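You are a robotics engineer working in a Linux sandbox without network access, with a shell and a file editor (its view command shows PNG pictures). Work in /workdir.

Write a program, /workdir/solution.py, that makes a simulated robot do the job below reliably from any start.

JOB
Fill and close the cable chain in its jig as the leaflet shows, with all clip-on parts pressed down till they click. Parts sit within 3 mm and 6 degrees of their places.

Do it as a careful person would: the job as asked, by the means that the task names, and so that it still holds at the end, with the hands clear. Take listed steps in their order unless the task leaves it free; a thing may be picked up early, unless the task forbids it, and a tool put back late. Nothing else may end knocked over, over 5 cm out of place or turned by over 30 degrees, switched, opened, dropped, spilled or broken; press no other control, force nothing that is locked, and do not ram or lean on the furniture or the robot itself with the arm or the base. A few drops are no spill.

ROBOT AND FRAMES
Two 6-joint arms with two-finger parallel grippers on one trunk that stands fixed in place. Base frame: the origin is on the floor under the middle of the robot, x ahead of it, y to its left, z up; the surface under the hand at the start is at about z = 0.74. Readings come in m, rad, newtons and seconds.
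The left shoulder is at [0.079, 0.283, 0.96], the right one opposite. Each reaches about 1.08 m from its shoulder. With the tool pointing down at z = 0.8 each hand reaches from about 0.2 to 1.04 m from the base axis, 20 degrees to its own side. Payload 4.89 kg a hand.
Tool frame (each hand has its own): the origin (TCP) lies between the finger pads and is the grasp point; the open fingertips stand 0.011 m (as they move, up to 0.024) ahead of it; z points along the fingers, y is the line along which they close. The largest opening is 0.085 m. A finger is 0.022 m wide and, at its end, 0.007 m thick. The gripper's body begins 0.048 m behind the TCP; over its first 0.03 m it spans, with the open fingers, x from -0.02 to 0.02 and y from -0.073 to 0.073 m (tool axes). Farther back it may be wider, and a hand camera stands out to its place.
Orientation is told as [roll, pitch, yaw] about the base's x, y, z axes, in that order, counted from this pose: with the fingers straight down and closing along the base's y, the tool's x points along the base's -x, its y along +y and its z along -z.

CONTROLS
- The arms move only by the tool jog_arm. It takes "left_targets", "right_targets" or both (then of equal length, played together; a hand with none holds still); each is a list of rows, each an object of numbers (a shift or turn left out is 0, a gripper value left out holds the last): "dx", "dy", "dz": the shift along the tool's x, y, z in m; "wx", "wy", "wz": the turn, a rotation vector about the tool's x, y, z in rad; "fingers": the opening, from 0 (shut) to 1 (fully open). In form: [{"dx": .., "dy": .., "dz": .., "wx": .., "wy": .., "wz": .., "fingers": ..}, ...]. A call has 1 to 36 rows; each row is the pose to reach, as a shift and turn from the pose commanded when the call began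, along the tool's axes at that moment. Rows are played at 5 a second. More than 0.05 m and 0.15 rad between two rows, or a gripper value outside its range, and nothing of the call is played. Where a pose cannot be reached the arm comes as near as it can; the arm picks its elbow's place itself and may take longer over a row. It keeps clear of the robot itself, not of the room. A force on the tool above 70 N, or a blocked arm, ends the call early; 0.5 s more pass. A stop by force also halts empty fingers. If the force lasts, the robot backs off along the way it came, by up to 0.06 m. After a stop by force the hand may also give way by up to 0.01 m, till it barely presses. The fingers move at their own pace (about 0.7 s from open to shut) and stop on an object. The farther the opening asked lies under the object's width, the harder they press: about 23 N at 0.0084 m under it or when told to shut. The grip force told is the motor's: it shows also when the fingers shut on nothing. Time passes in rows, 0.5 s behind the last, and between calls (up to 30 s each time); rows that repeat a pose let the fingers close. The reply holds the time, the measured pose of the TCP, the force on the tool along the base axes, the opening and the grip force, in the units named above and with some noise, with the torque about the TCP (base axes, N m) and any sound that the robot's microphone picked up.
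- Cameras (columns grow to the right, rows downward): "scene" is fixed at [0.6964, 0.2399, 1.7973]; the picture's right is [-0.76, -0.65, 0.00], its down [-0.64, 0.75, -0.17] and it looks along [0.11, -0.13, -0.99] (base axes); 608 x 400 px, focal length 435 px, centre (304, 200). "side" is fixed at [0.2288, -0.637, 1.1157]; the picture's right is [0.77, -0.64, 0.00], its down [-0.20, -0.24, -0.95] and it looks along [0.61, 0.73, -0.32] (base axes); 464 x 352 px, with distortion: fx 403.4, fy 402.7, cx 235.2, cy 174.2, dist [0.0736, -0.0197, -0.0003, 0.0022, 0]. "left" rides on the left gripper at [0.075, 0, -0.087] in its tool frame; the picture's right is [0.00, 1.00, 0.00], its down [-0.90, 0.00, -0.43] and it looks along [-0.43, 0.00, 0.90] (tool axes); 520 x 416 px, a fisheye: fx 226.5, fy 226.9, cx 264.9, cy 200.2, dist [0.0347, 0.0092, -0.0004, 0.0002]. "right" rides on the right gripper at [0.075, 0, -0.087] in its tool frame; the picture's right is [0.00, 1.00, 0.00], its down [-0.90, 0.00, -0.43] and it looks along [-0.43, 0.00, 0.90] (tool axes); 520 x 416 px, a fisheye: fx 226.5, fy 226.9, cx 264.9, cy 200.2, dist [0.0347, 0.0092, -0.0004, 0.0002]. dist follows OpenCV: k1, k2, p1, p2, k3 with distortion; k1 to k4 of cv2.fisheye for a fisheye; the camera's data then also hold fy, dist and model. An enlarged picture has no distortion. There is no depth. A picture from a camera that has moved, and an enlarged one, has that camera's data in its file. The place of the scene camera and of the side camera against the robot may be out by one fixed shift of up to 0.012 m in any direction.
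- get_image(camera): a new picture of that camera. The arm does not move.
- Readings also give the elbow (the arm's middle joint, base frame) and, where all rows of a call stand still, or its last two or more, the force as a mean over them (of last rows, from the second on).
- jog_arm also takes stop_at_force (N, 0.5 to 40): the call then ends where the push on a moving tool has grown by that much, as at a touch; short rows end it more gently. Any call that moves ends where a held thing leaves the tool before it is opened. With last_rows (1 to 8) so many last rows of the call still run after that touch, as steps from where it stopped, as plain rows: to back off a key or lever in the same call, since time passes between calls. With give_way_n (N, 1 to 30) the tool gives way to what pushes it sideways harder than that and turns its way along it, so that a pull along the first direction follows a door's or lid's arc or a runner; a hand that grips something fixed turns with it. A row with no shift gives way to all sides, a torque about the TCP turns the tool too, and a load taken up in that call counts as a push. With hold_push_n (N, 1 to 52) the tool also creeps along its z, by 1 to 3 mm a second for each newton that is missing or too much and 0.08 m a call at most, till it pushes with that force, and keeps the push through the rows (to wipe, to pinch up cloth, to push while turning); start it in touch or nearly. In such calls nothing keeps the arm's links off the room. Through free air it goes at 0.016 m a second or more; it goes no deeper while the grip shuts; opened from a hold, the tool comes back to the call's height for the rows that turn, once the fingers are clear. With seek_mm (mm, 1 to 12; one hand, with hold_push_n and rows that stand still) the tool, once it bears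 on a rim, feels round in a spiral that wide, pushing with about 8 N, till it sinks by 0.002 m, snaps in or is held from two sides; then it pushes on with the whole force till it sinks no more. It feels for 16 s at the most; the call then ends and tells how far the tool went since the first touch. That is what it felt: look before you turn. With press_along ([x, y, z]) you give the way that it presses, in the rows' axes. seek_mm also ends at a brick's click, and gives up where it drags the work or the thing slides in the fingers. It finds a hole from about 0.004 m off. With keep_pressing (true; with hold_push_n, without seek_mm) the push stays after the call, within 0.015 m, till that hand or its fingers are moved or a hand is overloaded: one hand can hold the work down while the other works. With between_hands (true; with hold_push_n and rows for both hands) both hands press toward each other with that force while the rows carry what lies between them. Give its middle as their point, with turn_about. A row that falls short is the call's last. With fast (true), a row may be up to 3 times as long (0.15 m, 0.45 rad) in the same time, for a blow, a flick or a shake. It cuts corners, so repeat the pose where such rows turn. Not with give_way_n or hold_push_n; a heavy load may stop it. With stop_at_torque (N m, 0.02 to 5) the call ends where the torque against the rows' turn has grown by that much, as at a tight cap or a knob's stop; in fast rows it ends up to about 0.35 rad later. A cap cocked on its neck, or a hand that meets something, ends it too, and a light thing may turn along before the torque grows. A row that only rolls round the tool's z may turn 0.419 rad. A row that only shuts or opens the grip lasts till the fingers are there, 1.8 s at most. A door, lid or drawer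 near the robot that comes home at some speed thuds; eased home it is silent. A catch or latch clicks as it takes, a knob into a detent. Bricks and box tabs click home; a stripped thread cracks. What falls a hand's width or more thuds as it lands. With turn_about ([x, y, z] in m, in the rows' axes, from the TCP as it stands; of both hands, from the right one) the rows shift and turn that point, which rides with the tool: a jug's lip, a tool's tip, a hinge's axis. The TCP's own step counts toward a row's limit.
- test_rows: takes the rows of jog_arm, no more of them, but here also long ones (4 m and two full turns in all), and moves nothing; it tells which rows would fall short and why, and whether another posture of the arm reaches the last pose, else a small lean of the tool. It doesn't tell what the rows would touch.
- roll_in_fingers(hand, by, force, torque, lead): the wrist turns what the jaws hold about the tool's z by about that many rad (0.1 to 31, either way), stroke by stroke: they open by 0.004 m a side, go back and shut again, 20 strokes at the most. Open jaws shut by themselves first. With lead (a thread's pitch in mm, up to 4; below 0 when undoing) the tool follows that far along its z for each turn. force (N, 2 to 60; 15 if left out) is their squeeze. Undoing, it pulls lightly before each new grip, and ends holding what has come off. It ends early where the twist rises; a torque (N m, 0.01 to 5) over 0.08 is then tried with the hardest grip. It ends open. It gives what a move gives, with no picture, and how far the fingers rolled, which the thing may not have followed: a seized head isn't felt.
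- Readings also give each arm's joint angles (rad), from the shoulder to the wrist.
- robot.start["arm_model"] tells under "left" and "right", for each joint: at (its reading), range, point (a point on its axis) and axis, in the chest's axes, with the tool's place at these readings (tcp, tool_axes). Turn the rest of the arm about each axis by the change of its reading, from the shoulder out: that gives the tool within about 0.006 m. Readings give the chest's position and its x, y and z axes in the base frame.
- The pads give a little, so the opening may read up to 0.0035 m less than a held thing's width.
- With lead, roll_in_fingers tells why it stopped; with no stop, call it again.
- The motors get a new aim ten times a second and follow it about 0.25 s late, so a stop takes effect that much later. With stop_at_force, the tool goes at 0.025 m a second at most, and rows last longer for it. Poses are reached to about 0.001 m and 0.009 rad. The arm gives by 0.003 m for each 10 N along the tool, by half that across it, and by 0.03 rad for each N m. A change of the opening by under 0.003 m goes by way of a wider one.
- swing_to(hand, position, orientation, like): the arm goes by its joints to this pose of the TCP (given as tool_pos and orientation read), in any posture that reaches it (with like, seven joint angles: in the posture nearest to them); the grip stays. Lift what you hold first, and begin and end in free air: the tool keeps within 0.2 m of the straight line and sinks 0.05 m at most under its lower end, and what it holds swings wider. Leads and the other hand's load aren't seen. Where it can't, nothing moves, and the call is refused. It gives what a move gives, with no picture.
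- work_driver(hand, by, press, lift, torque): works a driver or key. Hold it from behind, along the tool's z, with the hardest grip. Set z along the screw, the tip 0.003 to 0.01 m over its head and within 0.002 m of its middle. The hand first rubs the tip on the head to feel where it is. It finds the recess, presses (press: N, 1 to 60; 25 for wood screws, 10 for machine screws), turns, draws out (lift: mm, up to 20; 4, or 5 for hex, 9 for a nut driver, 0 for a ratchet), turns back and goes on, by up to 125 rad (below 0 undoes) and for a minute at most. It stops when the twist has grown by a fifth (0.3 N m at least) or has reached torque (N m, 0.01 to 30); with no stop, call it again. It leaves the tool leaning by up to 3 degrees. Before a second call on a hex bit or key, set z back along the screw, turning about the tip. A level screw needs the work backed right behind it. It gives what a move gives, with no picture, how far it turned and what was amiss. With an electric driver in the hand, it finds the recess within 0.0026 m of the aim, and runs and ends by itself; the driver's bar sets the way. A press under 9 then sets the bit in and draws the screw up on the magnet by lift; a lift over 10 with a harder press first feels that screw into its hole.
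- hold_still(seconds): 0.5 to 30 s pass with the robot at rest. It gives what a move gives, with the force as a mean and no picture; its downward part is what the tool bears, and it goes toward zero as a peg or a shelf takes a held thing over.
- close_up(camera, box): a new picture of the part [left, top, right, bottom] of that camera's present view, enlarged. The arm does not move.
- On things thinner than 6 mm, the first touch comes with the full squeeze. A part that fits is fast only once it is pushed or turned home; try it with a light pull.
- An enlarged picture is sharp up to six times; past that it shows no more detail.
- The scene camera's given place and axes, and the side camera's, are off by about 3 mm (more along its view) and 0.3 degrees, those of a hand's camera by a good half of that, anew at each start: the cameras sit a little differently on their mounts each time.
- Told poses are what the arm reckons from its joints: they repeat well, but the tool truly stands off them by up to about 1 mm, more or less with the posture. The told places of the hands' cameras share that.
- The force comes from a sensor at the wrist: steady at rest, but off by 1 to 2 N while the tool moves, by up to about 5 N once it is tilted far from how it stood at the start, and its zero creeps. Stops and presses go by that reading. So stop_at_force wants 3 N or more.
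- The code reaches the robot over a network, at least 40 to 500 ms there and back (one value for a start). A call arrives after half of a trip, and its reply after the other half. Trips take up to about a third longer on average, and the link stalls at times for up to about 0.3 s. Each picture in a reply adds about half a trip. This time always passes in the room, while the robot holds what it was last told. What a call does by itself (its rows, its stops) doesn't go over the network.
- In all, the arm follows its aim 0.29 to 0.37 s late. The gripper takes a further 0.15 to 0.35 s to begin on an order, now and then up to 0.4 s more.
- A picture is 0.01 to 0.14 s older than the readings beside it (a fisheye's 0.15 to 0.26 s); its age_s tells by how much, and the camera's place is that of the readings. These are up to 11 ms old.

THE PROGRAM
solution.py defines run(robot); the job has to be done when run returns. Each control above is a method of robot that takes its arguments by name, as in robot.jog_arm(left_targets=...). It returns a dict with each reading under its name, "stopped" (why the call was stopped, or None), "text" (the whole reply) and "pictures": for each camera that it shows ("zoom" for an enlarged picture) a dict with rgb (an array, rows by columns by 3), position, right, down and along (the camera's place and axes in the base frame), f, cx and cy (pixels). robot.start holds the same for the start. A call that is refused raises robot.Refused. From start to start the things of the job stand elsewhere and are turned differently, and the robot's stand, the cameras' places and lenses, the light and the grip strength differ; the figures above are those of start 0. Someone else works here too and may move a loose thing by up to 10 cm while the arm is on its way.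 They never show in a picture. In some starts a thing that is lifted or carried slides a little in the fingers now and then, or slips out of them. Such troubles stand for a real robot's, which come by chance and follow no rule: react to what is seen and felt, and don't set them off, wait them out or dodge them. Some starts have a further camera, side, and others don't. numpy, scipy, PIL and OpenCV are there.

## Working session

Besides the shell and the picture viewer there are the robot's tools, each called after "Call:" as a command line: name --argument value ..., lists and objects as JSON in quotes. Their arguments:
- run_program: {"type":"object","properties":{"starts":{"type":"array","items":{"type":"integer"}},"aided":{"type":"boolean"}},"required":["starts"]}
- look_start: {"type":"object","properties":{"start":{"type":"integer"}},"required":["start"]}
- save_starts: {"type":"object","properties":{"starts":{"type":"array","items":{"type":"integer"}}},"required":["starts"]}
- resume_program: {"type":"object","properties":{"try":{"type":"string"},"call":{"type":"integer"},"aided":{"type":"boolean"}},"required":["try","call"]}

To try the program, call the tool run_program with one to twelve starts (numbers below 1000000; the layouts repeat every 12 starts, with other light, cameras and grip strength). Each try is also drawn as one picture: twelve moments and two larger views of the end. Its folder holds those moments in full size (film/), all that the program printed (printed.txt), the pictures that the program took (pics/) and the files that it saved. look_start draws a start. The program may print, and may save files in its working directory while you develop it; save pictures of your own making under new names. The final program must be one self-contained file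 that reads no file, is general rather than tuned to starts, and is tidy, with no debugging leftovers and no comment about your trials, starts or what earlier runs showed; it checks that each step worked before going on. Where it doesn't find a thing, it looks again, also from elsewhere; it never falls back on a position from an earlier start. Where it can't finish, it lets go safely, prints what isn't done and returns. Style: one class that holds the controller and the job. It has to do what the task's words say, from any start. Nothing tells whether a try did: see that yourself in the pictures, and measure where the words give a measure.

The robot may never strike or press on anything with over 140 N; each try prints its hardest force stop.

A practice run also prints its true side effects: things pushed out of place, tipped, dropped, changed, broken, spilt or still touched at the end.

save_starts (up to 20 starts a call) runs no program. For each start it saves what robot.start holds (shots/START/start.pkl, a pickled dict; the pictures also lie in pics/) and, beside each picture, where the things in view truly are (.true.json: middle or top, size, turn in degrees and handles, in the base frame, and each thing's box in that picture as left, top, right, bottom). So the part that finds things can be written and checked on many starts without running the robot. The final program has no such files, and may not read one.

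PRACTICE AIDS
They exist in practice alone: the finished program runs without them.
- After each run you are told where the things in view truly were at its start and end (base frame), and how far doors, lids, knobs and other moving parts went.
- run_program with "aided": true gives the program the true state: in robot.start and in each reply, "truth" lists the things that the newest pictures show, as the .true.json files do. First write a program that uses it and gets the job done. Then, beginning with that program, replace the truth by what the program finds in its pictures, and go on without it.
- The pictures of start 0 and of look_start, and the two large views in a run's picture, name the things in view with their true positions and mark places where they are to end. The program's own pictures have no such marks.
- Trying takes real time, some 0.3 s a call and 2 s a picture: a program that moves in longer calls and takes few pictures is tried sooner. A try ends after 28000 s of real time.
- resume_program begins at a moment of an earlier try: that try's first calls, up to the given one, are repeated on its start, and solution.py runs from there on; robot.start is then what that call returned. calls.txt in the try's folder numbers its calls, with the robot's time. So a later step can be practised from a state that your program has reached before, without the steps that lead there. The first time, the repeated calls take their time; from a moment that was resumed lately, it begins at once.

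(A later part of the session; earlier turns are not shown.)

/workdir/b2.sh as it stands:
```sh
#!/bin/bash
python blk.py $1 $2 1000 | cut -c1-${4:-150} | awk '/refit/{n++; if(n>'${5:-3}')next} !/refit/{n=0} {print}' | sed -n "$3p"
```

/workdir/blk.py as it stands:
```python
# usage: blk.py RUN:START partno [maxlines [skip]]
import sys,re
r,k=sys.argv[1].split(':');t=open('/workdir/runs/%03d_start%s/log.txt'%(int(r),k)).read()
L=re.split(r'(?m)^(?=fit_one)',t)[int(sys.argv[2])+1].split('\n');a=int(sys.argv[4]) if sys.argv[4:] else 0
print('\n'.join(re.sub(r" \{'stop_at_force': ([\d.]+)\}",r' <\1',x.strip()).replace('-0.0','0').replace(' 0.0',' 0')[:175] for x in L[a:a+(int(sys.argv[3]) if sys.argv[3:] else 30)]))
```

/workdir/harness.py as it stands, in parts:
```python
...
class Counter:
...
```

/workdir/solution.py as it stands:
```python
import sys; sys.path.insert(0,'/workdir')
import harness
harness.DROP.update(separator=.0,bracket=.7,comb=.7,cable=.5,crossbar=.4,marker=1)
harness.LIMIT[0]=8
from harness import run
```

```bash
cd /workdir && cat src/a_geometry.py harness.py
```

```text
"""Fill and close the cable chain as its leaflet shows.

Every part has a small solid model. It is found by matching that model's edges in the pictures, gripped in a way
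that also suits its seat (by way of the other hand where one grip cannot do both), and pressed home till it clicks.
Lengths are in millimetres, angles in radians, poses are 4 x 4 matrices in the base frame.
"""
from contextlib import suppress
from functools import lru_cache, partial
from itertools import islice, product
from types import SimpleNamespace as Record

import cv2
import numpy as np
from scipy.optimize import least_squares
from scipy.spatial import ConvexHull
from scipy.spatial.transform import Rotation

# ---------------------------------------------------------------- poses

X, Y, Z = np.eye(3)
PI = np.pi


def pose(shift=(0, 0, 0), turn=(0, 0, 0)):
    result = np.eye(4)
    result[:3, :3] = Rotation.from_rotvec(turn).as_matrix()
    result[:3, 3] = shift
    return result


def turned(turn):
    return pose(turn=turn)


def raised(frame, height):
    return pose(height * Z) @ frame


def turn_of(frame):
    return Rotation.from_matrix(frame[:3, :3]).as_rotvec()


def apply(frame, points):
    return np.asarray(points) @ frame[:3, :3].T + frame[:3, 3]


def length(vectors):
    return np.linalg.norm(vectors, axis=-1)


def unit(vectors):
    return vectors / (length(vectors)[..., None] + 1e-12)


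def turn_between(a, b):
    """The shortest turn that takes direction a to direction b."""
    axis = np.cross(a, b)
    return unit(axis) * np.arctan2(length(axis), a @ b)


def turned_about(point, turn):
    return pose(point, turn) @ pose(-np.asarray(point))


def grid(xs, ys, zs):
    return np.stack(np.meshgrid(xs, ys, zs, indexing="ij"), -1).reshape(-1, 3).astype(float)


def span(half, step):
    """Evenly spaced values from about -half to half, with 0 among them."""
    count = int(half / step + 1e-6)
    return np.arange(-count, count + 1) * step


def ramp(values, zero, one):
    return np.clip((values - zero) / (one - zero), 0, 1)


inv = np.linalg.inv

# ---------------------------------------------------------------- shapes made of convex solids

DEEP = 2.5  # an overlap of two things that no error of measurement explains


def box(xs, ys, zs):
    return grid(xs, ys, zs)


def prism(axis, ends, outline):
    return np.array([np.insert(np.array(corner, float), axis, end) for end in ends for corner in outline])


def mirrored(axis, solids):
    return solids + [solid * (1 - 2 * np.eye(3)[axis]) for solid in solids]


def both_halves(outline):
    return outline + [(-a, b) for a, b in outline]


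def faces_and_edges(corners):
    """The planes of a convex solid, and its edges as (start, end, one normal, other normal)."""
    hull = ConvexHull(corners)
    edges = []
    for a, neighbours in enumerate(hull.neighbors):
        for opposite, b in enumerate(neighbours):
            if a < b and hull.equations[a, :3] @ hull.equations[b, :3] < 0.9999:
                ends = corners[np.delete(hull.simplices[a], opposite)]
                edges.append((*ends, hull.equations[a, :3], hull.equations[b, :3]))
    return np.unique(hull.equations.round(5) + 0.0, axis=0), edges


def depth_outside(shape, points):
    """About how far each point lies outside the shape; below zero inside."""
    return np.maximum.reduceat(shape.planes[:, :3] @ points.T + shape.planes[:, 3:], shape.firsts).min(0)


def make_shape(solids, spacing=1.0):
    """A shape holds its solids' planes, and points spread along those edges that lie in the open."""
    described = [faces_and_edges(solid) for solid in solids]
    corners = np.vstack(solids)
    low, high = corners.min(0), corners.max(0)
    shape = Record(solids=solids, corners=corners, low=low, high=high, middle=(low + high) / 2, spacing=spacing,
                   radius=length(high - low) / 2, planes=np.vstack([planes for planes, _ in described]),
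                   firsts=np.cumsum([0] + [len(planes) for planes, _ in described[:-1]]))
    samples = []
    for start, end, one, other in (edge for _, edges in described for edge in edges):
        count = max(1, round(length(end - start) / spacing))
        along = start + np.outer((np.arange(count) + 0.5) / count, end - start)
        samples.append(np.stack(np.broadcast_arrays(along, unit(end - start), one, other)))
    points, tangents, one, other = np.concatenate(samples, axis=1)
    cosine = (one * other).sum(1)[:, None]
    covered = [depth_outside(shape, points + 0.03 * a - 0.1 * unit(b - a * cosine)) < 0
               for a, b in ((one, other), (other, one))]
    shape.outer = ~covered[0] & ~covered[1]
    hollow = (covered[0] != covered[1]) & (depth_outside(shape, points + 0.1 * (one + other)) < 0)
    keep = shape.outer | hollow
    shape.points, shape.tangents, shape.outer = points[keep], tangents[keep], shape.outer[keep]
    shape.normals = np.stack([one[keep], other[keep]])
    shape.sharp = cosine[keep, 0] < 0.8
    return shape


def some_edges(shape, keep):
    """The same shape with only some of its edge points."""
    chosen = {name: getattr(shape, name)[keep] for name in ("points", "tangents", "outer", "sharp")}
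    return Record(**{**vars(shape), **chosen, "normals": shape.normals[:, keep]})


def thing(shape, frame):
    return Record(shape=shape, pose=frame)


def middle(item):
    return apply(item.pose, item.shape.middle)


def lowest(item):
    return apply(item.pose, item.shape.corners)[:, 2].min()


def highest(item):
    return apply(item.pose, item.shape.corners)[:, 2].max()


def gap(item, others, most=6.0):
    """The narrowest gap between a thing and the others, as far as it is under `most`."""
    for other in others:
        if length(middle(item) - middle(other)) < item.shape.radius + other.shape.radius + most:
            for a, b in ((item, other), (other, item)):
                points = apply(inv(b.pose) @ a.pose, a.shape.points)
                near = ((points > b.shape.low - most) & (points < b.shape.high + most)).all(1)
                if near.any():
                    most = min(most, depth_outside(b.shape, points[near]).min())
                if most < -DEEP:
                    return most
    return most


def clear_height(items, others, margin):
    """How far above their poses the things must stop, coming from above, to keep that margin from the others."""
    for height in range(60, -1, -1):
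        if any(gap(thing(item.shape, raised(item.pose, height)), others, margin) < margin for item in items):
            return height + 1
    return 0


def in_sight(points, eye, blockers):
    """Which of the points have a free line to the eye."""
    free = np.ones(len(points), bool)
    rays = unit(eye - points)
    for blocker in blockers:
        shape, back = blocker.shape, inv(blocker.pose)
        near = free & (length(np.cross(middle(blocker) - points, rays)) < shape.radius)
        if near.any():
            start = shape.planes[:, :3] @ apply(back, points[near]).T + shape.planes[:, 3:] + 0.02
            fall = start - (shape.planes @ np.append(apply(back, eye), 1))[:, None] - 0.02
            crossing = start / np.where(fall == 0, 1e-9, fall)
            enters = np.maximum.reduceat(np.where(fall >= 0, crossing, 0), shape.firsts)
            leaves = np.minimum.reduceat(np.where(fall < 0, crossing, 1), shape.firsts)
            free[near] = ~(np.maximum(enters, 0) < np.minimum(leaves, 1)).any(0)
    return free


import os; os.environ['OMP_NUM_THREADS']='1'
import sys; sys.path.insert(0,'/workdir')
from dbg import *
import core, traceback, resource, warnings; warnings.filterwarnings('ignore','Gimbal')
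cv2.setNumThreads(1)
NAMES={'strain relief comb':'comb','orange cable length':'orange cable','green cable length':'green cable','grey cable length':'grey cable','black end bracket':'black bracket','blue end bracket':'blue bracket'}
def f1(a):return '['+' '.join(f'{x:.1f}' for x in a)+']'
def sh(T):return f1(T[:3,3])+f1(Rotation.from_matrix(T[:3,:3]).as_euler('xyz',degrees=True))
LIMIT=[6];DROP={}
class Abort(Exception):pass
class Skip(Exception):pass
class Counter:
    def __init__(s,r):s.r=r;s.n=0;s.start=r.start;s.Refused=r.Refused
    def __getattr__(s,k):
        def f(**kw):
            s.n+=1;return getattr(s.r,k)(**kw)
        return f
class Dev(ChainFitter):
    def __init__(s,robot,state=None):
        robot=Counter(robot);now=robot.start
        if state:
            st=pickle.load(open(state,'rb'));robot.start=pickle.load(open(os.path.dirname(state)+'/start.pkl','rb'));robot.n=st['n']
        super().__init__(robot);s.readings=now;s.nv=0;s.t0=time.time();s.depth=0;s.phase=''
        os.makedirs('v',exist_ok=True);os.makedirs('s',exist_ok=True);pickle.dump(dict(robot.start),open('s/start.pkl','wb'))
        if state:
            s.mounts=st['mounts'];s.readings=st['readings']
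            for t,d in zip(s.things,st['things']):vars(t).update(d)
        m0,r0=core.match,core.refit
        def match(item,views,known,centre,reach,tumbled,*a,**k):
            s.depth+=1;t=time.process_time();r=m0(item,views,known,centre,reach,tumbled,*a,**k);s.depth-=1
            s.note('match',item,views,known,r,dict(centre=centre,reach=reach,tumbled=tumbled,frame=item.pose),f'{time.process_time()-t:.0f}s');return r
        def refit(item,views,known,reach,slack,axes=np.eye(3),frame=None):
            r=r0(item,views,known,reach,slack,axes,frame)
            if not s.depth:
                p=item.pose if frame is None else frame
                s.note('refit',item,views,known,r,dict(reach=reach,slack=slack,axes=axes,frame=p),'moved '+f1((middle(r)-apply(p,r.shape.middle))@axes)+f1(np.degrees(turn_of(r.pose@inv(p)))@axes))
            return r
        c0=core.match_cable
        def match_cable(item,views,known):
            s.depth+=1;t=time.process_time();r=c0(item,views,known);s.depth-=1
            s.note('match',item,views,known,r,dict(frame=item.pose),f'{time.process_time()-t:.0f}s');return r
        core.match,core.refit,core.match_cable=match,refit,match_cable
    def truth(s,kind,c):
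        T=[t for t in s.readings.get('truth') or [] if NAMES.get(t['name'],t['name'])==kind]
        if not T:return ''
        t=min(T,key=lambda t:length(1000*np.array(t['centre'])-c));e=c-1000*np.array(t['centre'])
        return f"ERR {f1(e)} yaw {t['yaw']} tilt {t['tilt']}" if length(e)<40 else 'ERR?'
    def note(s,what,item,views,known,r,args,extra):
        s.nn=getattr(s,'nn',0)+1
        pickle.dump(dict(what=what,kind=item.kind,views=[v.id for v in views],known=[(k.kind,k.pose) for k in known],pose=r.pose,args=args,quality=r.quality,truth=[t for t in s.readings.get("truth") or [] if NAMES.get(t["name"],t["name"])==item.kind]),open(f'v/f{s.nn}.pkl','wb'))
        print(f"      {what}#{s.nn} {item.kind} q{r.quality:.2f} m{r.merit:.0f} {sh(r.pose)} {extra}",s.truth(item.kind,middle(r)))
    def view_of(s,camera,picture):
        v=super().view_of(camera,picture);v.id=s.robot.n
        pickle.dump(dict(jpg=cv2.imencode('.jpg',picture['rgb'],[1,95,cv2.IMWRITE_JPEG_SAMPLING_FACTOR,cv2.IMWRITE_JPEG_SAMPLING_FACTOR_444])[1],camera=camera,f=picture['f'],cx=picture['cx'],cy=picture['cy'],pose=v.pose,hands=[(s.opening(h),s.tool(h)) for h in HANDS]),open(f'v/{v.id}.pkl','wb'))
        return v
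    def jog(s,hand,rows,**o):
        hold=s.held[hand]
        if DROP and hold and s.phase=='insert' and len(rows)>4 and not hasattr(hold.part,'dropped'):
            rng=np.random.default_rng(s.robot.n+int(s.tool(hand)[0,3]*100));hold.part.dropped=True
            if rng.uniform()<DROP.get(hold.part.kind.split()[-1],0):
                k=int(rng.integers(1,len(rows)));rows=[dict(x) for x in (rows+rows[-1:]*9)[:min(36,k+9)]];k=min(k,26)
                rows[k]['fingers']=min(1,(s.opening(hand)+14)/85);rows[k+3]['fingers']=0;print('   DROPPED at row',k)
        try:return super().jog(hand,rows,**o)
        finally:
            r=s.readings;ex=[x for x in r['text'].split('\n') if not x.startswith(('left_','right_','chest','t:')) and 'joints allow' not in x]
            ex=[('FORCE' if 'changed by as much' in x else x[:150]) for x in ex]
            if rows[0].get('fingers')==0 and len(rows[0])==1:print(f"      shut w{s.opening(hand):.1f} F{f1(r[hand+'_ft_force'])}")
            if ex:print(f"      c{s.robot.n} {hand} {sh(s.tool(hand)@FINGERS_DOWN)} F{f1(r[hand+'_ft_force'])} w{s.opening(hand):.1f}",o or '',*ex)
    def run(s):
        if s.chain.pose is None:return super().run()
        s.find_chain=lambda:None;sv=s.survey
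        def once(*a):s.survey=sv
        s.survey=once
        for st in STEPS:st[:]=[(k,T) for k,T in st if not any(t.kind==k and not t.loose and length(s.misfit(t,T)[0])<9 for t in s.things)]
        return super().run()
    def save(s):
        pickle.dump(dict(n=s.robot.n,mounts=s.mounts,readings={k:v for k,v in s.readings.items() if k!='pictures'},things=[{k:v for k,v in vars(t).items() if k!='shape'} for t in s.things]),open(f's/{s.robot.n}.pkl','wb'))
    def misfit(s,part,seat):
        r=super().misfit(part,seat)
        if length(r[0])<15 and getattr(s,'lm',None)!=f1(r[0]):s.lm=f1(r[0]);print('    MISFIT',part.kind,f1(r[0]),f'{np.degrees(r[1]):.1f}')
        return r
def wrap(name,ind):
    def f(s,*a,**k):
        def d(x):
            if hasattr(x,'kind'):return x.kind
            if hasattr(x,'route'):return f'{x.route} {x.cost:.1f}'
            if hasattr(x,'hold'):return f"{x.hand} cost {x.cost:.1f}+{x.hold:.1f} w{x.width}/{x.opening} tilt {np.degrees(np.arccos(min(1,-x.tool[2,2]))):.0f} tip{f1(apply(x.grip,tip_lead(x.width)*Z))}"
            return x if isinstance(x,(str,int)) else ''
        if name in('fit_one','advance'):s.save()
        if name=='fit_one':s.tries=0
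        s.phase=name
        if name=='advance':
            s.tries=getattr(s,'tries',0)+1
            if os.path.exists('/workdir/STOP') or os.path.exists('STOP'):raise Abort()
            if s.tries>LIMIT[0]:
                print('SKIP',a[0].kind);s.skips=getattr(s,'skips',0)+1;a[0].loose=False
                if s.skips>2 or a[0].kind.endswith('bracket'):raise Abort()
                raise Skip()
        print(' '*ind+name,*map(d,a),f"c{s.robot.n} t{s.readings['t']:.0f} real{time.time()-s.t0:.0f} cpu{time.process_time():.0f} MB{resource.getrusage(0).ru_maxrss>>10}" if ind<=1 else f'c{s.robot.n}')
        try:r=getattr(ChainFitter,name)(s,*a,**k)
        except Skip:
            if name!='fit_one':raise
            return 0
        if name=='find_chain':print('  chain',sh(s.chain.pose),*[sh(inv(CAMERA)@s.mounts[h]) for h in HANDS])
        if name=='insert':print('      ended at',sh(inv(a[2])@inv(s.chain.pose)@a[0].pose),'clicked',s.clicked)
        return r
    if hasattr(ChainFitter,name):setattr(Dev,name,f)
for n,i in dict(fit_one=0,find_chain=0,survey=1,advance=2,pick_up=3,take=3,insert=3,set_down=3,hand_over=3,nudge=3,check_chain=4,review_hold=3,press_home=3,push_along=3,clear_away=3).items():wrap(n,i)
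def start(robot,state=None):
    sys.stdout=open('log.txt','w',buffering=1)
    return Dev(robot,state)
def run(robot,state=None):
    try:start(robot,state).run()
    except Abort:print('ABORT')
    except Exception:print('Traceback',traceback.format_exc(limit=-2))
def resume(robot,*states,parts=1):
    P=['/workdir/runs/%03d_start%s/s/%s.pkl'%(int(a.split(':')[0]),*a.split(':')[1:]) for a in states]
    st=min(P,key=lambda p:abs(pickle.load(open(p,'rb'))['readings']['t']-robot.start['t']))
    f0=Dev.fit_one
    def fit_one(s,*a):
        s.np=getattr(s,'np',0)+1
        if s.np>parts:raise Abort()
        return f0(s,*a)
    Dev.fit_one=fit_one
    run(robot,st)
```

```bash
cd /workdir && cp core.py solution.py && ./b2.sh 19:20 16 '0,200' 170 2 | head -90
```

```text
sed: -e expression #1, char 6: invalid usage of line address 0
```

Call:
run_program --starts '[27]'

```text
start 27: the program ran to its end; ended at 1179 s after 534 calls; force stops 0; side effects: none; picture: runs/020_start27/film.png
truly, at the start (base frame, m): strain relief comb middle [0.906, 0.253, 0.766], turned -80.0 degrees; strain relief comb middle [0.914, 0.209, 0.766], turned -80.0 degrees; orange cable length middle [0.995, -0.143, 0.763], turned -93.0 degrees; green cable length middle [1.027, -0.144, 0.761], turned -93.0 degrees; grey cable length middle [1.059, -0.145, 0.762], turned -93.0 degrees; separator middle [0.706, 0.25, 0.768], turned -80.0 degrees; separator middle [0.717, 0.187, 0.768], turned -80.0 degrees; separator middle [0.745, 0.257, 0.768], turned -80.0 degrees; separator middle [0.756, 0.194, 0.768], turned -80.0 degrees; separator middle [0.785, 0.264, 0.768], turned -80.0 degrees; separator middle [0.796, 0.201, 0.768], turned -80.0 degrees;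 black end bracket middle [0.732, -0.045, 0.758], turned 71.0 degrees; blue end bracket middle [0.696, -0.199, 0.758], turned 122.0 degrees; crossbar middle [0.675, -0.316, 0.75], turned -33.0 degrees; crossbar middle [1.06, -0.411, 0.746], turned -63.0 degrees; crossbar middle [0.832, -0.54, 0.746], turned -60.0 degrees
truly, at the end (base frame, m): strain relief comb middle [0.87, 0.06, 0.77], turned -90.0 degrees; strain relief comb middle [0.869, -0.261, 0.77], turned -90.0 degrees; orange cable length middle [0.897, -0.101, 0.762], turned -90.0 degrees; green cable length middle [0.869, -0.101, 0.76], turned -90.0 degrees; grey cable length middle [0.842, -0.1, 0.761], turned -90.0 degrees; separator middle [0.856, -0.101, 0.766], turned 90.0 degrees; separator middle [0.882, -0.101, 0.766], turned -90.0 degrees; separator middle [0.882, -0.001, 0.766], turned 90.0 degrees; separator middle [0.856, -0.201, 0.766], turned 90.0 degrees; separator middle [0.856, -0.001, 0.766], turned -90.0 degrees; separator middle [0.882, -0.201, 0.766], turned -90.0 degrees; black end bracket middle [0.87, 0.053, 0.767], turned -90.0 degrees; blue end bracket middle [0.869, -0.254, 0.767], turned -90.0 degrees; crossbar middle [0.869, -0.001, 0.784], turned -90.0 degrees; crossbar middle [0.869, -0.051, 0.784], turned -90.0 degrees; crossbar middle [0.869, -0.151, 0.784], turned -90.0 degrees
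Trying again: the crossbar slipped out of the fingers.
The chain is filled and closed.
```

View /workdir/runs/020_start27/film.png

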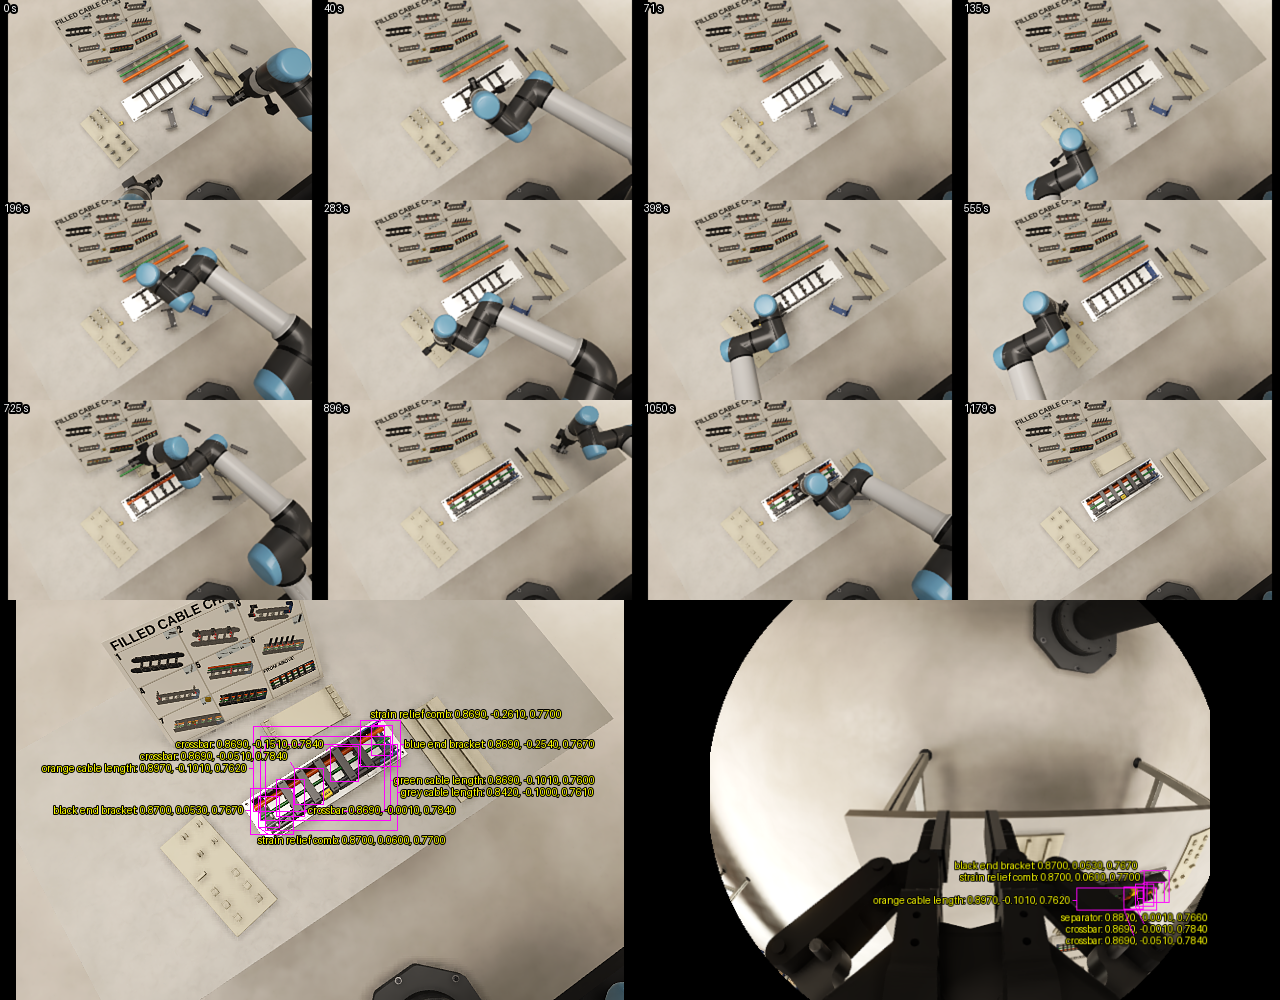

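```bash
cd /workdir && cat b2.sh && ./b2.sh 19:20 16 '1,200' 170 2 | head -100
```

```text
#!/bin/bash
python blk.py $1 $2 1000 | cut -c1-${4:-150} | awk '/refit/{n++; if(n>'${5:-3}')next} !/refit/{n=0} {print}' | sed -n "$3p"
fit_one crossbar  c653 t1528 real1709 cpu253 MB423
advance crossbar  c653
refit#382 bar rack q0.80 m747 [800.6 -450.3 740.0][0.0 0 179.9] moved [-3.5 -0.2 0][0.0 0 -0.1]
match#383 crossbar q0.86 m382 [929.4 -470.2 750.0][14.2 -7.7 116.7] 2s ERR [0.0 -0.3 0.8] yaw -63.0 tilt 16
pick_up crossbar seat 1.2 c657
take crossbar right cost 0.1+0.5 w19.8/31.8 tilt 8 tip[0.0 4.5 7.9] c657
refit#384 crossbar q0.93 m165 [929.6 -470.1 750.2][-14.1 7.7 -63.2] moved [0.3 0.1 0.2][0.0 0 0.1] ERR [0.3 -0.1 1.0] yaw -63.0 tilt 16
shut w20.0 F[-0.1 0.1 -0.3]
insert crossbar right cost 0.4+0.5 w19.8/24.8 tilt 15 tip[0.0 4.5 7.9]  c664
DROPPED at row 10
Trying again: the crossbar slipped out of the fingers.
check_chain c665
refit#385 chain q0.80 m1149 [869.0 -150.0 749.3][0.3 0 -90.1] moved [-1.1 0.2 0.9][0.0 -0.3 0]
advance crossbar  c669
match#386 crossbar q0.72 m206 [830.4 -111.1 762.3][-179.2 -10.6 0] 5s ERR?
match#387 marker q0.86 m114 [772.8 -104.3 740.4][1.4 1.2 21.2] 0s
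match#388 crossbar q0.57 m146 [832.7 -113.0 756.2][180.0 0 -0.1] 2s ERR?
match#389 crossbar q0.61 m230 [832.5 -147.5 772.2][0.0 0 179.7] 4s ERR?
match#390 crossbar q0.73 m197 [830.5 -159.8 762.2][179.7 -9.8 -0.1] 3s ERR?
nudge crossbar c685
Trying again: no fingertip gets at the crossbar.
check_chain c685
refit#391 chain q0.77 m1044 [868.7 -150.3 749.1][0.1 0 -90.0] moved [-1.4 -0.1 0.7][0 0 0.1]
advance crossbar  c689
match#392 crossbar q0.67 m208 [834.9 -143.7 753.5][-3.5 17.9 178.7] 3s ERR?
pick_up crossbar fetch 21.6 c693
take crossbar left cost 1.9+3.2 w22.0/34.0 tilt 30 tip[0.2 4.0 14.3] c693
refit#393 crossbar q0.87 m59 [834.5 -143.8 753.6][3.5 -17.9 -0.9] moved [-0.4 0 0][0 0 0.4] ERR?
shut w17.6 F[-0.7 1.9 3.7]
set_down crossbar left cost 0.9+3.2 w22.0/34.0 tilt 30 tip[0.2 4.0 14.3] c701
refit#394 crossbar q0.26 m-14 [731.6 -28.3 826.9][2.1 -17.7 65.8] moved [-0.3 0.4 -1.4][0.5 -1.9 0.9] ERR?
review_hold left  c703
refit#395 crossbar q0.25 m-1 [732.7 -28.3 826.9][0.7 -17.7 66.4] moved [-1.0 0.9 -0.9][0.2 -3.1 0.3] ERR?
refit#396 crossbar q0.28 m21 [740.9 -26.6 814.6][-29.0 -16.9 64.1] moved [-1.1 1.0 2.0][0.2 -2.0 0.1] ERR?
c708 left [736.8 -50.3 802.3][21.9 10.8 -21.2] F[1.4 -2.1 -5.4] w7.9 <3.5 FORCE
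advance crossbar  c710
refit#405 tray q0.23 m-357 [793.6 126.6 740.0][0 0 10.2] moved [-1.1 0.4 0][0.0 0 -0.4]
match#406 crossbar q0.33 m38 [749.5 -30.8 754.0][24.7 66.8 -83.6] 3s ERR?
match#407 crossbar q0.28 m205 [715.5 9.0 782.7][-6.7 -1.3 156.9] 5s ERR [0.3 0.3 0.8] yaw -23.0 tilt 7
survey  True  c718 t1725 real2133 cpu428 MB423
match#408 crossbar q0.74 m99 [860.2 -244.9 740.0][0 0 45.4] 0s ERR [0.2 -0.9 -9.9] yaw -134.0 tilt 177
match#409 crossbar q0.85 m203 [715.8 17.9 740.0][0 0 157.3] 0s ERR?
refit#410 tray q0.50 m533 [794.4 127.3 740.0][0 0 10.8] moved [-0.2 1.1 0][0.0 0 0.2]
match#411 crossbar q0.27 m163 [716.1 8.4 782.7][-7.4 3.7 156.5] 3s ERR [0.5 -0.2 0.7] yaw -23.0 tilt 7
survey  True  c726 t1747 real2172 cpu435 MB423
match#412 crossbar q0.74 m101 [860.1 -244.9 740.0][0 0 45.3] 0s ERR [0.1 -0.9 -9.9] yaw -134.0 tilt 177
match#413 crossbar q0.59 m62 [628.1 47.6 749.9][5.3 90.0 163.2] 0s ERR?
match#414 crossbar q0.69 m33 [780.3 22.3 749.9][4.9 90.0 71.7] 0s ERR?
match#415 crossbar q0.52 m79 [742.5 -38.7 752.2][-180.0 0 63.0] 1s ERR?
match#416 crossbar q0.77 m196 [859.5 -244.8 762.3][178.0 -0.1 45.8] 1s ERR [-0.3 -1.0 0.2] yaw -134.0 tilt 177
nudge crossbar c736
Trying again: no fingertip gets at the crossbar.
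check_chain c736
refit#417 chain q0.11 m-2662 [870.9 -150.8 748.7][0.0 -0.1 -89.5] moved [0.9 -0.5 0.3][-0.1 0 0.5]
match#418 chain q0.14 m-2930 [836.1 -151.0 748.0][0.0 0 92.7] 1s
refit#419 chain q0.18 m-2324 [837.2 -151.0 739.2][-5.8 3.2 -86.6] moved [1.2 -1.1 -8.9][3.2 0.3 0.6]
refit#420 chain q0.17 m-2491 [835.3 -151.2 743.9][-2.8 1.4 -86.9] moved [0.2 -0.7 -4.1][1.3 2.9 0.4]
advance crossbar  c740
match#428 crossbar q0.55 m175 [860.0 -244.7 762.7][180.0 0 45.9] 1s ERR [0.0 -0.7 0.6] yaw -134.0 tilt 177
match#429 crossbar q0.39 m252 [716.1 8.8 782.8][-7.7 0.8 157.1] 5s ERR [0.7 0.1 0.8] yaw -23.0 tilt 7
survey  True  c748 t1818 real2301 cpu478 MB423
match#430 crossbar q0.74 m100 [860.1 -244.9 740.0][0 0 45.4] 0s ERR [0.1 -0.9 -9.9] yaw -134.0 tilt 177
match#431 crossbar q0.84 m199 [715.9 18.0 740.0][0 0 157.4] 0s ERR?
refit#432 tray q0.43 m-46 [794.6 127.4 740.0][0 0 10.7] moved [-0.1 1.2 0][0 0 0.1]
match#433 crossbar q0.38 m228 [716.0 8.7 782.7][-7.3 2.1 156.7] 3s ERR [0.5 0.1 0.7] yaw -23.0 tilt 7
survey  True  c756 t1840 real2337 cpu486 MB423
match#434 crossbar q0.75 m100 [860.2 -244.9 740.0][0 0 45.3] 0s ERR [0.2 -0.9 -9.9] yaw -134.0 tilt 177
match#435 crossbar q0.60 m66 [628.2 47.8 749.9][1.9 90.0 159.7] 0s ERR?
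match#436 crossbar q0.65 m25 [779.6 22.6 749.9][1.0 90.0 67.7] 1s ERR?
match#437 crossbar q0.60 m114 [746.1 -41.4 740.0][0 0 67.7] 1s ERR?
match#438 crossbar q0.62 m179 [859.9 -244.6 760.9][180.0 0 45.7] 1s ERR [-0.1 -0.6 -1.2] yaw -134.0 tilt 177
nudge crossbar c766
Trying again: no fingertip gets at the crossbar.
check_chain c766
refit#439 chain q0.11 m-2637 [871.0 -151.5 748.6][0.0 -0.1 -89.5] moved [0.9 -1.3 0.1][-0.1 0 0.6]
match#440 chain q0.15 m-2832 [839.0 -147.6 748.0][0 0 92.8] 1s
refit#441 chain q0.16 m-2796 [840.3 -147.2 747.8][-4.5 2.0 -86.4] moved [0.9 -0.4 -0.1][2.1 -1.1 0.8]
refit#442 chain q0.17 m-2497 [840.9 -147.2 745.6][2.0 2.5 -86.3] moved [1.2 -0.5 -2.4][2.6 -1.9 0.9]
advance crossbar  c770
match#450 crossbar q0.69 m181 [860.6 -244.9 762.3][-180.0 0 46.0] 1s ERR [0.6 -0.9 0.3] yaw -134.0 tilt 177
nudge crossbar c774
Trying again: no fingertip gets at the crossbar.
check_chain c774
refit#451 chain q0.10 m-2736 [871.1 -151.1 749.0][-0.1 -0.1 -89.8] moved [1.1 -0.9 0.6][-0.1 0.1 0.3]
match#452 chain q0.12 m-3316 [884.2 -119.9 748.0][0.0 0 65.6] 1s
refit#453 chain q0.11 m-3313 [885.1 -118.5 746.0][-5.1 -1.9 -114.0] moved [1.0 2.2 -1.9][-2.0 0.2 0.4]
refit#454 chain q0.11 m-3431 [884.0 -118.5 747.5][-2.6 -2.2 -114.5] moved [0.9 1.8 -0.5][-0.9 3.2 -0.2]
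advance crossbar  c778
match#462 crossbar q0.63 m177 [859.7 -244.5 761.4][178.6 -2.7 45.8] 1s ERR [0.0 -0.4 -0.6] yaw -134.0 tilt 177
nudge crossbar c782
Trying again: no fingertip gets at the crossbar.
check_chain c782
refit#463 chain q0.10 m-2738 [870.5 -151.8 749.6][0 0 -89.9] moved [0.5 -1.6 1.1][0 0.1 0.2]
match#464 chain q0.24 m-2173 [917.1 -100.9 748.0][0 0 137.4] 1s
refit#465 chain q0.24 m-2248 [916.5 -100.4 745.8][-7.0 0.9 -42.1] moved [-0.1 0.6 -2.3][-0.3 1.5 0.4]
refit#466 chain q0.23 m-2033 [917.7 -100.1 743.0][0.1 1.4 -42.6] moved [1.0 0.5 -5.0][1.0 1.0 0]
advance crossbar  c786
match#474 crossbar q0.64 m177 [859.4 -244.4 761.5][178.0 -0.3 45.7] 1s ERR [-0.4 -0.5 -0.5] yaw -134.0 tilt 177
nudge crossbar c790
Trying again: no fingertip gets at the crossbar.
```

```bash
cd /workdir && cat look.py && python look.py 19:20 386k && echo ok
```

```text
# usage: look.py rundir fitnumbers...  (prefix v for a plain view)
from harness import *
import glob
def lv(d,i):
    p=pickle.load(open(f'{d}/v/{i}.pkl','rb'));p['rgb']=cv2.imdecode(p['jpg'],1)
    return make_view(p.get("camera"),p,p['pose'],[thing(hand_shape(round(o),False),T) for o,T in p['hands']])
def lf(d,n):
    f=Record(**pickle.load(open(f'{d}/v/f{n}.pkl','rb')))
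    f.views=[lv(d,i) for i in f.views];f.known=[Record(kind=k,shape=SHAPES[k],pose=p) for k,p in f.known];f.item=Record(kind=f.kind,shape=SHAPES[f.kind],pose=f.pose);return f
def rd(a):return a if '/' in a else 'runs/%03d_start%s'%(int(a.split(':')[0]),a.split(':')[1])
if __name__=='__main__':
    ims=[]
    for n in sys.argv[1:]:
        if ':' in n or '/' in n:d=rd(n)
        elif n[0]=='v':ims.append(overlay(lv(d,n[1:]),[],[],1))
        else:
            f=lf(d,n.strip('ka'))
            for v in f.views:
                im=overlay(v,[f.item]+(f.known if 'k' in n else []),f.known,2,crop=None if n[-1] in 'ka' else 400)
                im=cv2.resize(im,(400,400*im.shape[0]//im.shape[1]),interpolation=cv2.INTER_AREA);cv2.putText(im,d.split('start')[-1]+' #'+n,(3,14),0,.5,(0,0,255),1);ims.append(im)
    mont(ims,'pics/a.png',4,1)
def ls(a,n):
    d=rd(a);st=pickle.load(open(f'{d}/s/{n}.pkl','rb'));c=ChainFitter(Record(start=pickle.load(open(d+'/s/start.pkl','rb'))))
    c.mounts=st['mounts'];c.readings=st['readings']
    for t,x in zip(c.things,st['things']):vars(t).update(x)
    return c
def near(c,kind,p):return min([t for t in c.things if t.kind==kind and t.pose is not None],key=lambda t:length(middle(t)[:2]-p))
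def dw(x):return f"{x.hand[0]} c{x.cost:.1f}+{x.hold:.1f} w{x.width:.0f} t{np.degrees(np.arccos(min(1,-x.tool[2,2]))):.0f} tip{f1(apply(x.grip,tip_lead(x.width)*Z))}"
def dp(p):return 'NONE' if not p else f"{'HO' if p.meeting is not None else '->'} {p.cost:.1f} {dw(p.take)} | {dw(p.put)}"
ok
```

View /workdir/pics/a.png

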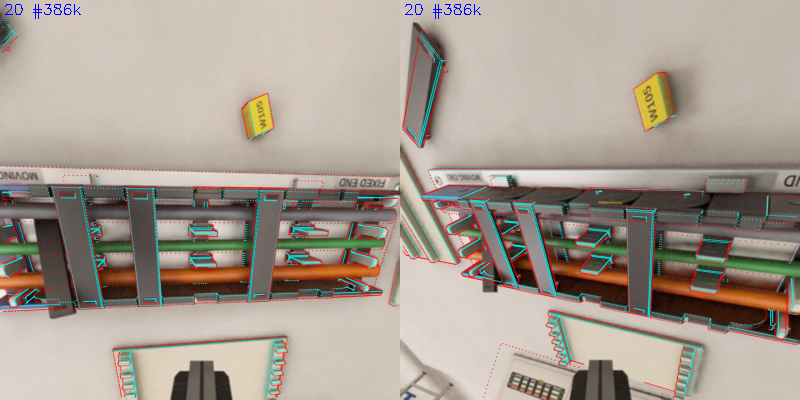

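```bash
cd /workdir && cat > st1.py <<'E'
import glob,re,collections,numpy as np
cl=collections.Counter();Q=collections.defaultdict(list)
for f in sorted(glob.glob('runs/01[4-9]_*/log.txt')):
    kind=None;ins=False
    for i,l in enumerate(open(f)):
        w=l.split()
        if not w:continue
        if w[0]=='insert':kind=' '.join(w[1:w.index('cost')-1]);ins=True
        if w[0]=='ended':
            cl[kind,w[-1]]+=1;ins=False
            if w[-1]=='False' and 'cable' not in kind and kind!='comb':print(f,i,kind,l.strip())
        if w[0]=='Trying':ins=False
        if ins and w[0].startswith('refit') and w[1]=='chain':Q[kind].append((float(w[2][1:]),f[5:16],w[0]))
print(cl)
for k,v in Q.items():print(k,len(v),np.percentile([x[0] for x in v],[5,25,50]).round(2),sorted(v)[:5])
E
python st1.py; grep -h -A12 press_home runs/01[4-9]_*/log.txt | cut -c1-150 | head -30
```

```text
runs/014_start1/log.txt 378 separator ended at [-8.2 3.3 -11.6][0.6 -9.4 1.1] clicked False
runs/014_start1/log.txt 403 separator ended at [1.1 -6.4 -10.6][18.3 0.6 0.3] clicked False
   press_home comb c269
      shut w0.0 F[0.6 0.1 -0.8]
      c273 right [857.6 -260.8 811.5][0.1 -0.0 -0.0] F[0.9 -0.2 0.9] w0.0 {'stop_at_force': 14} FORCE
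  advance comb  c275
      refit#269 cable rack q0.48 m-507 [1002.2 -103.1 740.0][-0.0 -0.0 94.4] moved [-0.8 -1.6 -0.0][0.0 -0.0 0.0] 
      match#270 comb q0.94 m239 [868.4 -260.6 751.3][-0.0 -0.0 90.0] 1s ERR [0.4 -0.6 -0.7] yaw -90.0 tilt 0
    MISFIT comb [-0.2 -1.7 -1.2] 0.0
      refit#271 chain q0.68 m914 [868.5 -100.6 747.3][0.3 -0.2 -90.0] moved [-1.6 -0.3 -1.2][-0.2 -0.3 -0.0] 
      refit#272 comb q0.96 m241 [868.4 -260.5 751.3][-0.2 -0.2 90.0] moved [0.0 0.0 -0.0][0.2 -0.2 -0.0] ERR [0.4 -0.6 -0.7] yaw -90.0 tilt 0
    MISFIT comb [-0.5 -0.1 -0.6] 0.5
fit_one orange cable  c279 t612 real600 cpu78 MB296
  advance orange cable  c279
      match#273 orange cable q0.86 m745 [969.9 -105.4 763.8][1.5 -0.2 94.2] 3s ERR [-1.1 -0.4 0.8] yaw -86.0 tilt 0
--
   press_home marker c662
      shut w0.0 F[0.8 0.4 -0.6]
      c666 right [828.5 -74.9 822.7][0.1 -0.3 0.2] F[-0.2 0.1 1.0] w0.0 {'stop_at_force': 14} heard: snap FORCE
  advance marker  c668
      match#381 marker q0.77 m110 [828.5 -75.2 780.8][1.5 -1.3 88.8] 2s 
    MISFIT marker [0.1 0.0 0.3] 2.3
      refit#382 chain q0.69 m584 [869.5 -100.4 749.8][-0.0 -0.1 -89.8] moved [-0.5 -0.1 1.3][-0.1 0.0 0.2] 
      refit#383 marker q0.78 m109 [828.5 -75.1 781.1][1.5 -1.6 89.0] moved [-0.0 0.0 0.3][0.3 0.1 0.2] 
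    MISFIT marker [-0.2 0.6 -0.7] 2.6
The chain is filled and closed.Traceback (most recent call last):
  File "/workdir/st1.py", line 8, in <module>
    if w[0]=='insert':kind=' '.join(w[1:w.index('cost')-1]);ins=True
                                        ~~~~~~~^^^^^^^^
ValueError: 'cost' is not in list
```

```bash
cd /workdir && python look.py 19:17 457 && ./b2.sh 19:14 12 '1,28' 150 2
```

```text
fit_one grey cable  c462 t1084 real1301 cpu170 MB447
advance grey cable  c462
match#313 grey cable q0.27 m573 [1058.2 142.0 761.2][-1.1 0 92.9] 2s ERR [0.2 1.0 -0.8] yaw -87.0 tilt 0
survey  True  c472 t1115 real1324 cpu173 MB447
match#314 grey cable q0.75 m362 [1051.8 140.9 762.0][0.0 0 95.5] 0s ERR [-6.2 -0.1 0] yaw -87.0 tilt 0
match#315 grey cable q0.94 m792 [1057.7 141.6 762.0][-1.6 -0.1 93.2] 2s ERR [-0.3 0.6 0] yaw -87.0 tilt 0
pick_up grey cable seat 4.9 c484
take grey cable left cost 1.2+0.6 w12.0/24.0 tilt 32 tip[15.0 0 -3.0] c484
refit#316 grey cable q0.93 m173 [1057.5 141.6 762.0][-32.1 -0.1 93.1] moved [-0.2 0 0][0.0 0 -0.1] ERR [-0.5 0.6 0] yaw -87.0 tilt 0
shut w11.9 F[2.1 -0.8 -0.2]
insert grey cable left cost 0.1+0.6 w12.0/17.0 tilt 0 tip[15.0 0 -3.0]  c491
DROPPED at row 9
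Trying again: the grey cable slipped out of the fingers.
check_chain c492
refit#317 chain q0.79 m890 [869.5 99.9 748.6][0.4 0.1 -89.9] moved [-0.7 0.1 0.4][0.1 -0.4 0.2]
advance grey cable  c496
survey  True  c496 t1180 real1375 cpu180 MB447
match#318 grey cable q0.49 m-46 [593.4 175.3 762.0][0 0 90.2] 0s ERR?
match#319 grey cable q0.92 m7 [1124.9 83.4 762.0][0.0 0 87.9] 0s ERR?
match#320 grey cable q0.00 m0 [1124.6 79.6 762.2][0 -1.2 89.4] 2s ERR?
survey  True  c509 t1208 real1400 cpu183 MB447
match#321 grey cable q0.48 m-56 [593.4 159.6 762.0][0.0 0 90.2] 0s ERR?
match#322 grey cable q0.71 m6 [1125.1 85.6 762.0][0.0 0 87.9] 0s ERR?
match#323 grey cable q0.47 m-44 [592.8 389.8 762.0][0.0 0 90.1] 0s ERR?
match#324 grey cable q0.34 m-263 [594.2 9.4 762.0][0 0 90.3] 0s ERR?
match#325 grey cable q0.00 m0 [1133.0 45.3 748.5][1.3 1.4 85.5] 2s ERR?
survey  True  c524 t1239 real1428 cpu187 MB447
match#326 grey cable q0.47 m-4 [593.4 196.0 762.0][0 0 90.2] 0s ERR?
```

View /workdir/pics/a.png

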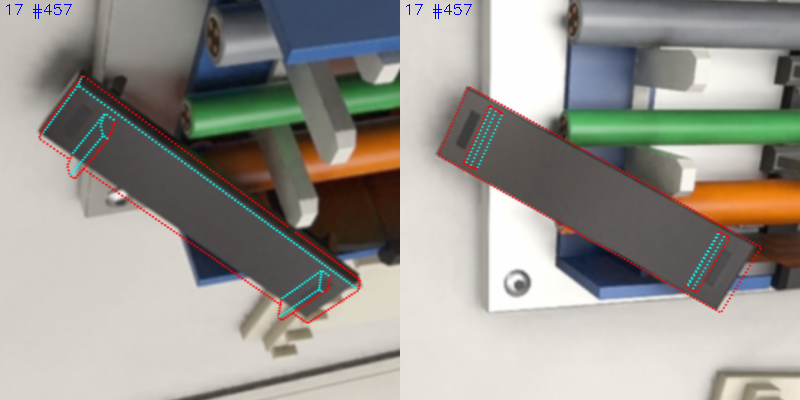

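```bash
cd /workdir && cp core.py core_old.py && sed -i "s/if w\[0\]=='insert':kind=' '.join(w\[1:w.index('cost')-1\])/if w[0]=='insert':kind=' '.join(w[1:w.index('cost')-1]) if 'cost' in w else 'chain'/" st1.py && python st1.py; cat ed.py; ls *.py
```

```text
runs/014_start1/log.txt 378 separator ended at [-8.2 3.3 -11.6][0.6 -9.4 1.1] clicked False
runs/014_start1/log.txt 403 separator ended at [1.1 -6.4 -10.6][18.3 0.6 0.3] clicked False
runs/018_start12/log.txt 23 chain ended at [-0.0 0.6 1.4][0.3 0.5 0.1] clicked False
runs/019_start17/log.txt 339 blue bracket ended at [1.0 -0.5 1.0][0.7 0.1 0.1] clicked False
runs/019_start17/log.txt 709 crossbar ended at [0.2 0.1 1.1][0.8 -0.1 0.3] clicked False
runs/019_start20/log.txt 931 marker ended at [-0.6 -0.0 -19.4][-0.4 0.0 0.2] clicked False
Counter({('separator', 'True'): 88, ('crossbar', 'True'): 57, ('comb', 'False'): 24, ('black bracket', 'True'): 13, ('blue bracket', 'True'): 12, ('orange cable', 'False'): 12, ('green cable', 'False'): 12, ('grey cable', 'False'): 11, ('marker', 'True'): 10, ('separator', 'False'): 2, ('chain', 'False'): 1, ('blue bracket', 'False'): 1, ('comb', 'True'): 1, ('crossbar', 'False'): 1, ('marker', 'False'): 1})
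separator 169 [0.8  0.85 0.88] [(0.19, '015_start12', 'refit#270'), (0.74, '019_start21', 'refit#192'), (0.75, '019_start21', 'refit#230'), (0.77, '019_start21', 'refit#228'), (0.78, '014_start7/', 'refit#193')]
black bracket 15 [0.74 0.84 0.92] [(0.69, '014_start6/', 'refit#232'), (0.76, '019_start13', 'refit#233'), (0.76, '019_start13', 'refit#235'), (0.84, '014_start1/', 'refit#318'), (0.84, '014_start3/', 'refit#235')]
blue bracket 20 [0.57 0.62 0.67] [(0.51, '019_start17', 'refit#246'), (0.57, '014_start6/', 'refit#241'), (0.59, '019_start14', 'refit#263'), (0.6, '019_start12', 'refit#277'), (0.61, '019_start20', 'refit#274')]
comb 42 [0.83 0.87 0.9 ] [(0.78, '019_start21', 'refit#254'), (0.8, '014_start4/', 'refit#255'), (0.83, '014_start3/', 'refit#268'), (0.84, '019_start14', 'refit#290'), (0.84, '019_start17', 'refit#297')]
orange cable 21 [0.74 0.87 0.89] [(0.74, '019_start17', 'refit#312'), (0.74, '019_start21', 'refit#283'), (0.77, '019_start21', 'refit#281'), (0.81, '014_start1/', 'refit#363'), (0.85, '019_start17', 'refit#310')]
green cable 17 [0.68 0.88 0.89] [(0.68, '019_start12', 'refit#352'), (0.68, '019_start12', 'refit#354'), (0.83, '014_start10', 'refit#278'), (0.84, '019_start14', 'refit#309'), (0.88, '014_start11', 'refit#278')]
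crossbar 145 [0.69 0.73 0.8 ] [(0.68, '019_start14', 'refit#644'), (0.68, '019_start14', 'refit#669'), (0.68, '019_start14', 'refit#683'), (0.69, '019_start14', 'refit#630'), (0.69, '019_start14', 'refit#656')]
marker 22 [0.69 0.78 0.82] [(0.07, '019_start20', 'refit#603'), (0.69, '019_start12', 'refit#462'), (0.73, '019_start12', 'refit#464'), (0.75, '014_start4/', 'refit#352'), (0.75, '019_start13', 'refit#390')]
grey cable 17 [0.79 0.84 0.86] [(0.79, '014_start11', 'refit#286'), (0.79, '019_start20', 'refit#326'), (0.81, '019_start12', 'refit#367'), (0.83, '019_start12', 'refit#365'), (0.84, '019_start20', 'refit#324')]
chain 3 [0.31 0.56 0.88] [(0.25, '018_start12', 'refit#15'), (0.88, '018_start12', 'refit#13'), (0.9, '018_start12', 'refit#14')]
def sub(f,a,b,n=1):
    f='/workdir/'+({'a':'src/a_geometry.py','b':'src/b_models.py','c':'src/c_vision.py','d':'src/d_arm.py','f':'src/f_job.py'}.get(f,f));s=open(f).read()
    assert s.count(a)==n,(f,s.count(a),a[:80]);open(f,'w').write(s.replace(a,b))
def cut(f,a,z,b):
    """replace from the start of a up to (not including) z"""
    f='/workdir/'+({'a':'src/a_geometry.py','b':'src/b_models.py','c':'src/c_vision.py','d':'src/d_arm.py','f':'src/f_job.py'}.get(f,f));s=open(f).read()
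    assert s.count(a)==1,(f,s.count(a),a);i=s.index(a);j=s.index(z,i+1) if z else len(s);open(f,'w').write(s[:i]+b+s[j:])
blk.py
build.py
core.py
core_old.py
dbg.py
ed.py
fake.py
harness.py
kin.py
lib.py
look.py
mont.py
plantest.py
slides.py
solution.py
st1.py
summ.py
t.py
t2.py
t_cable.py
tumble.py
view.py
```

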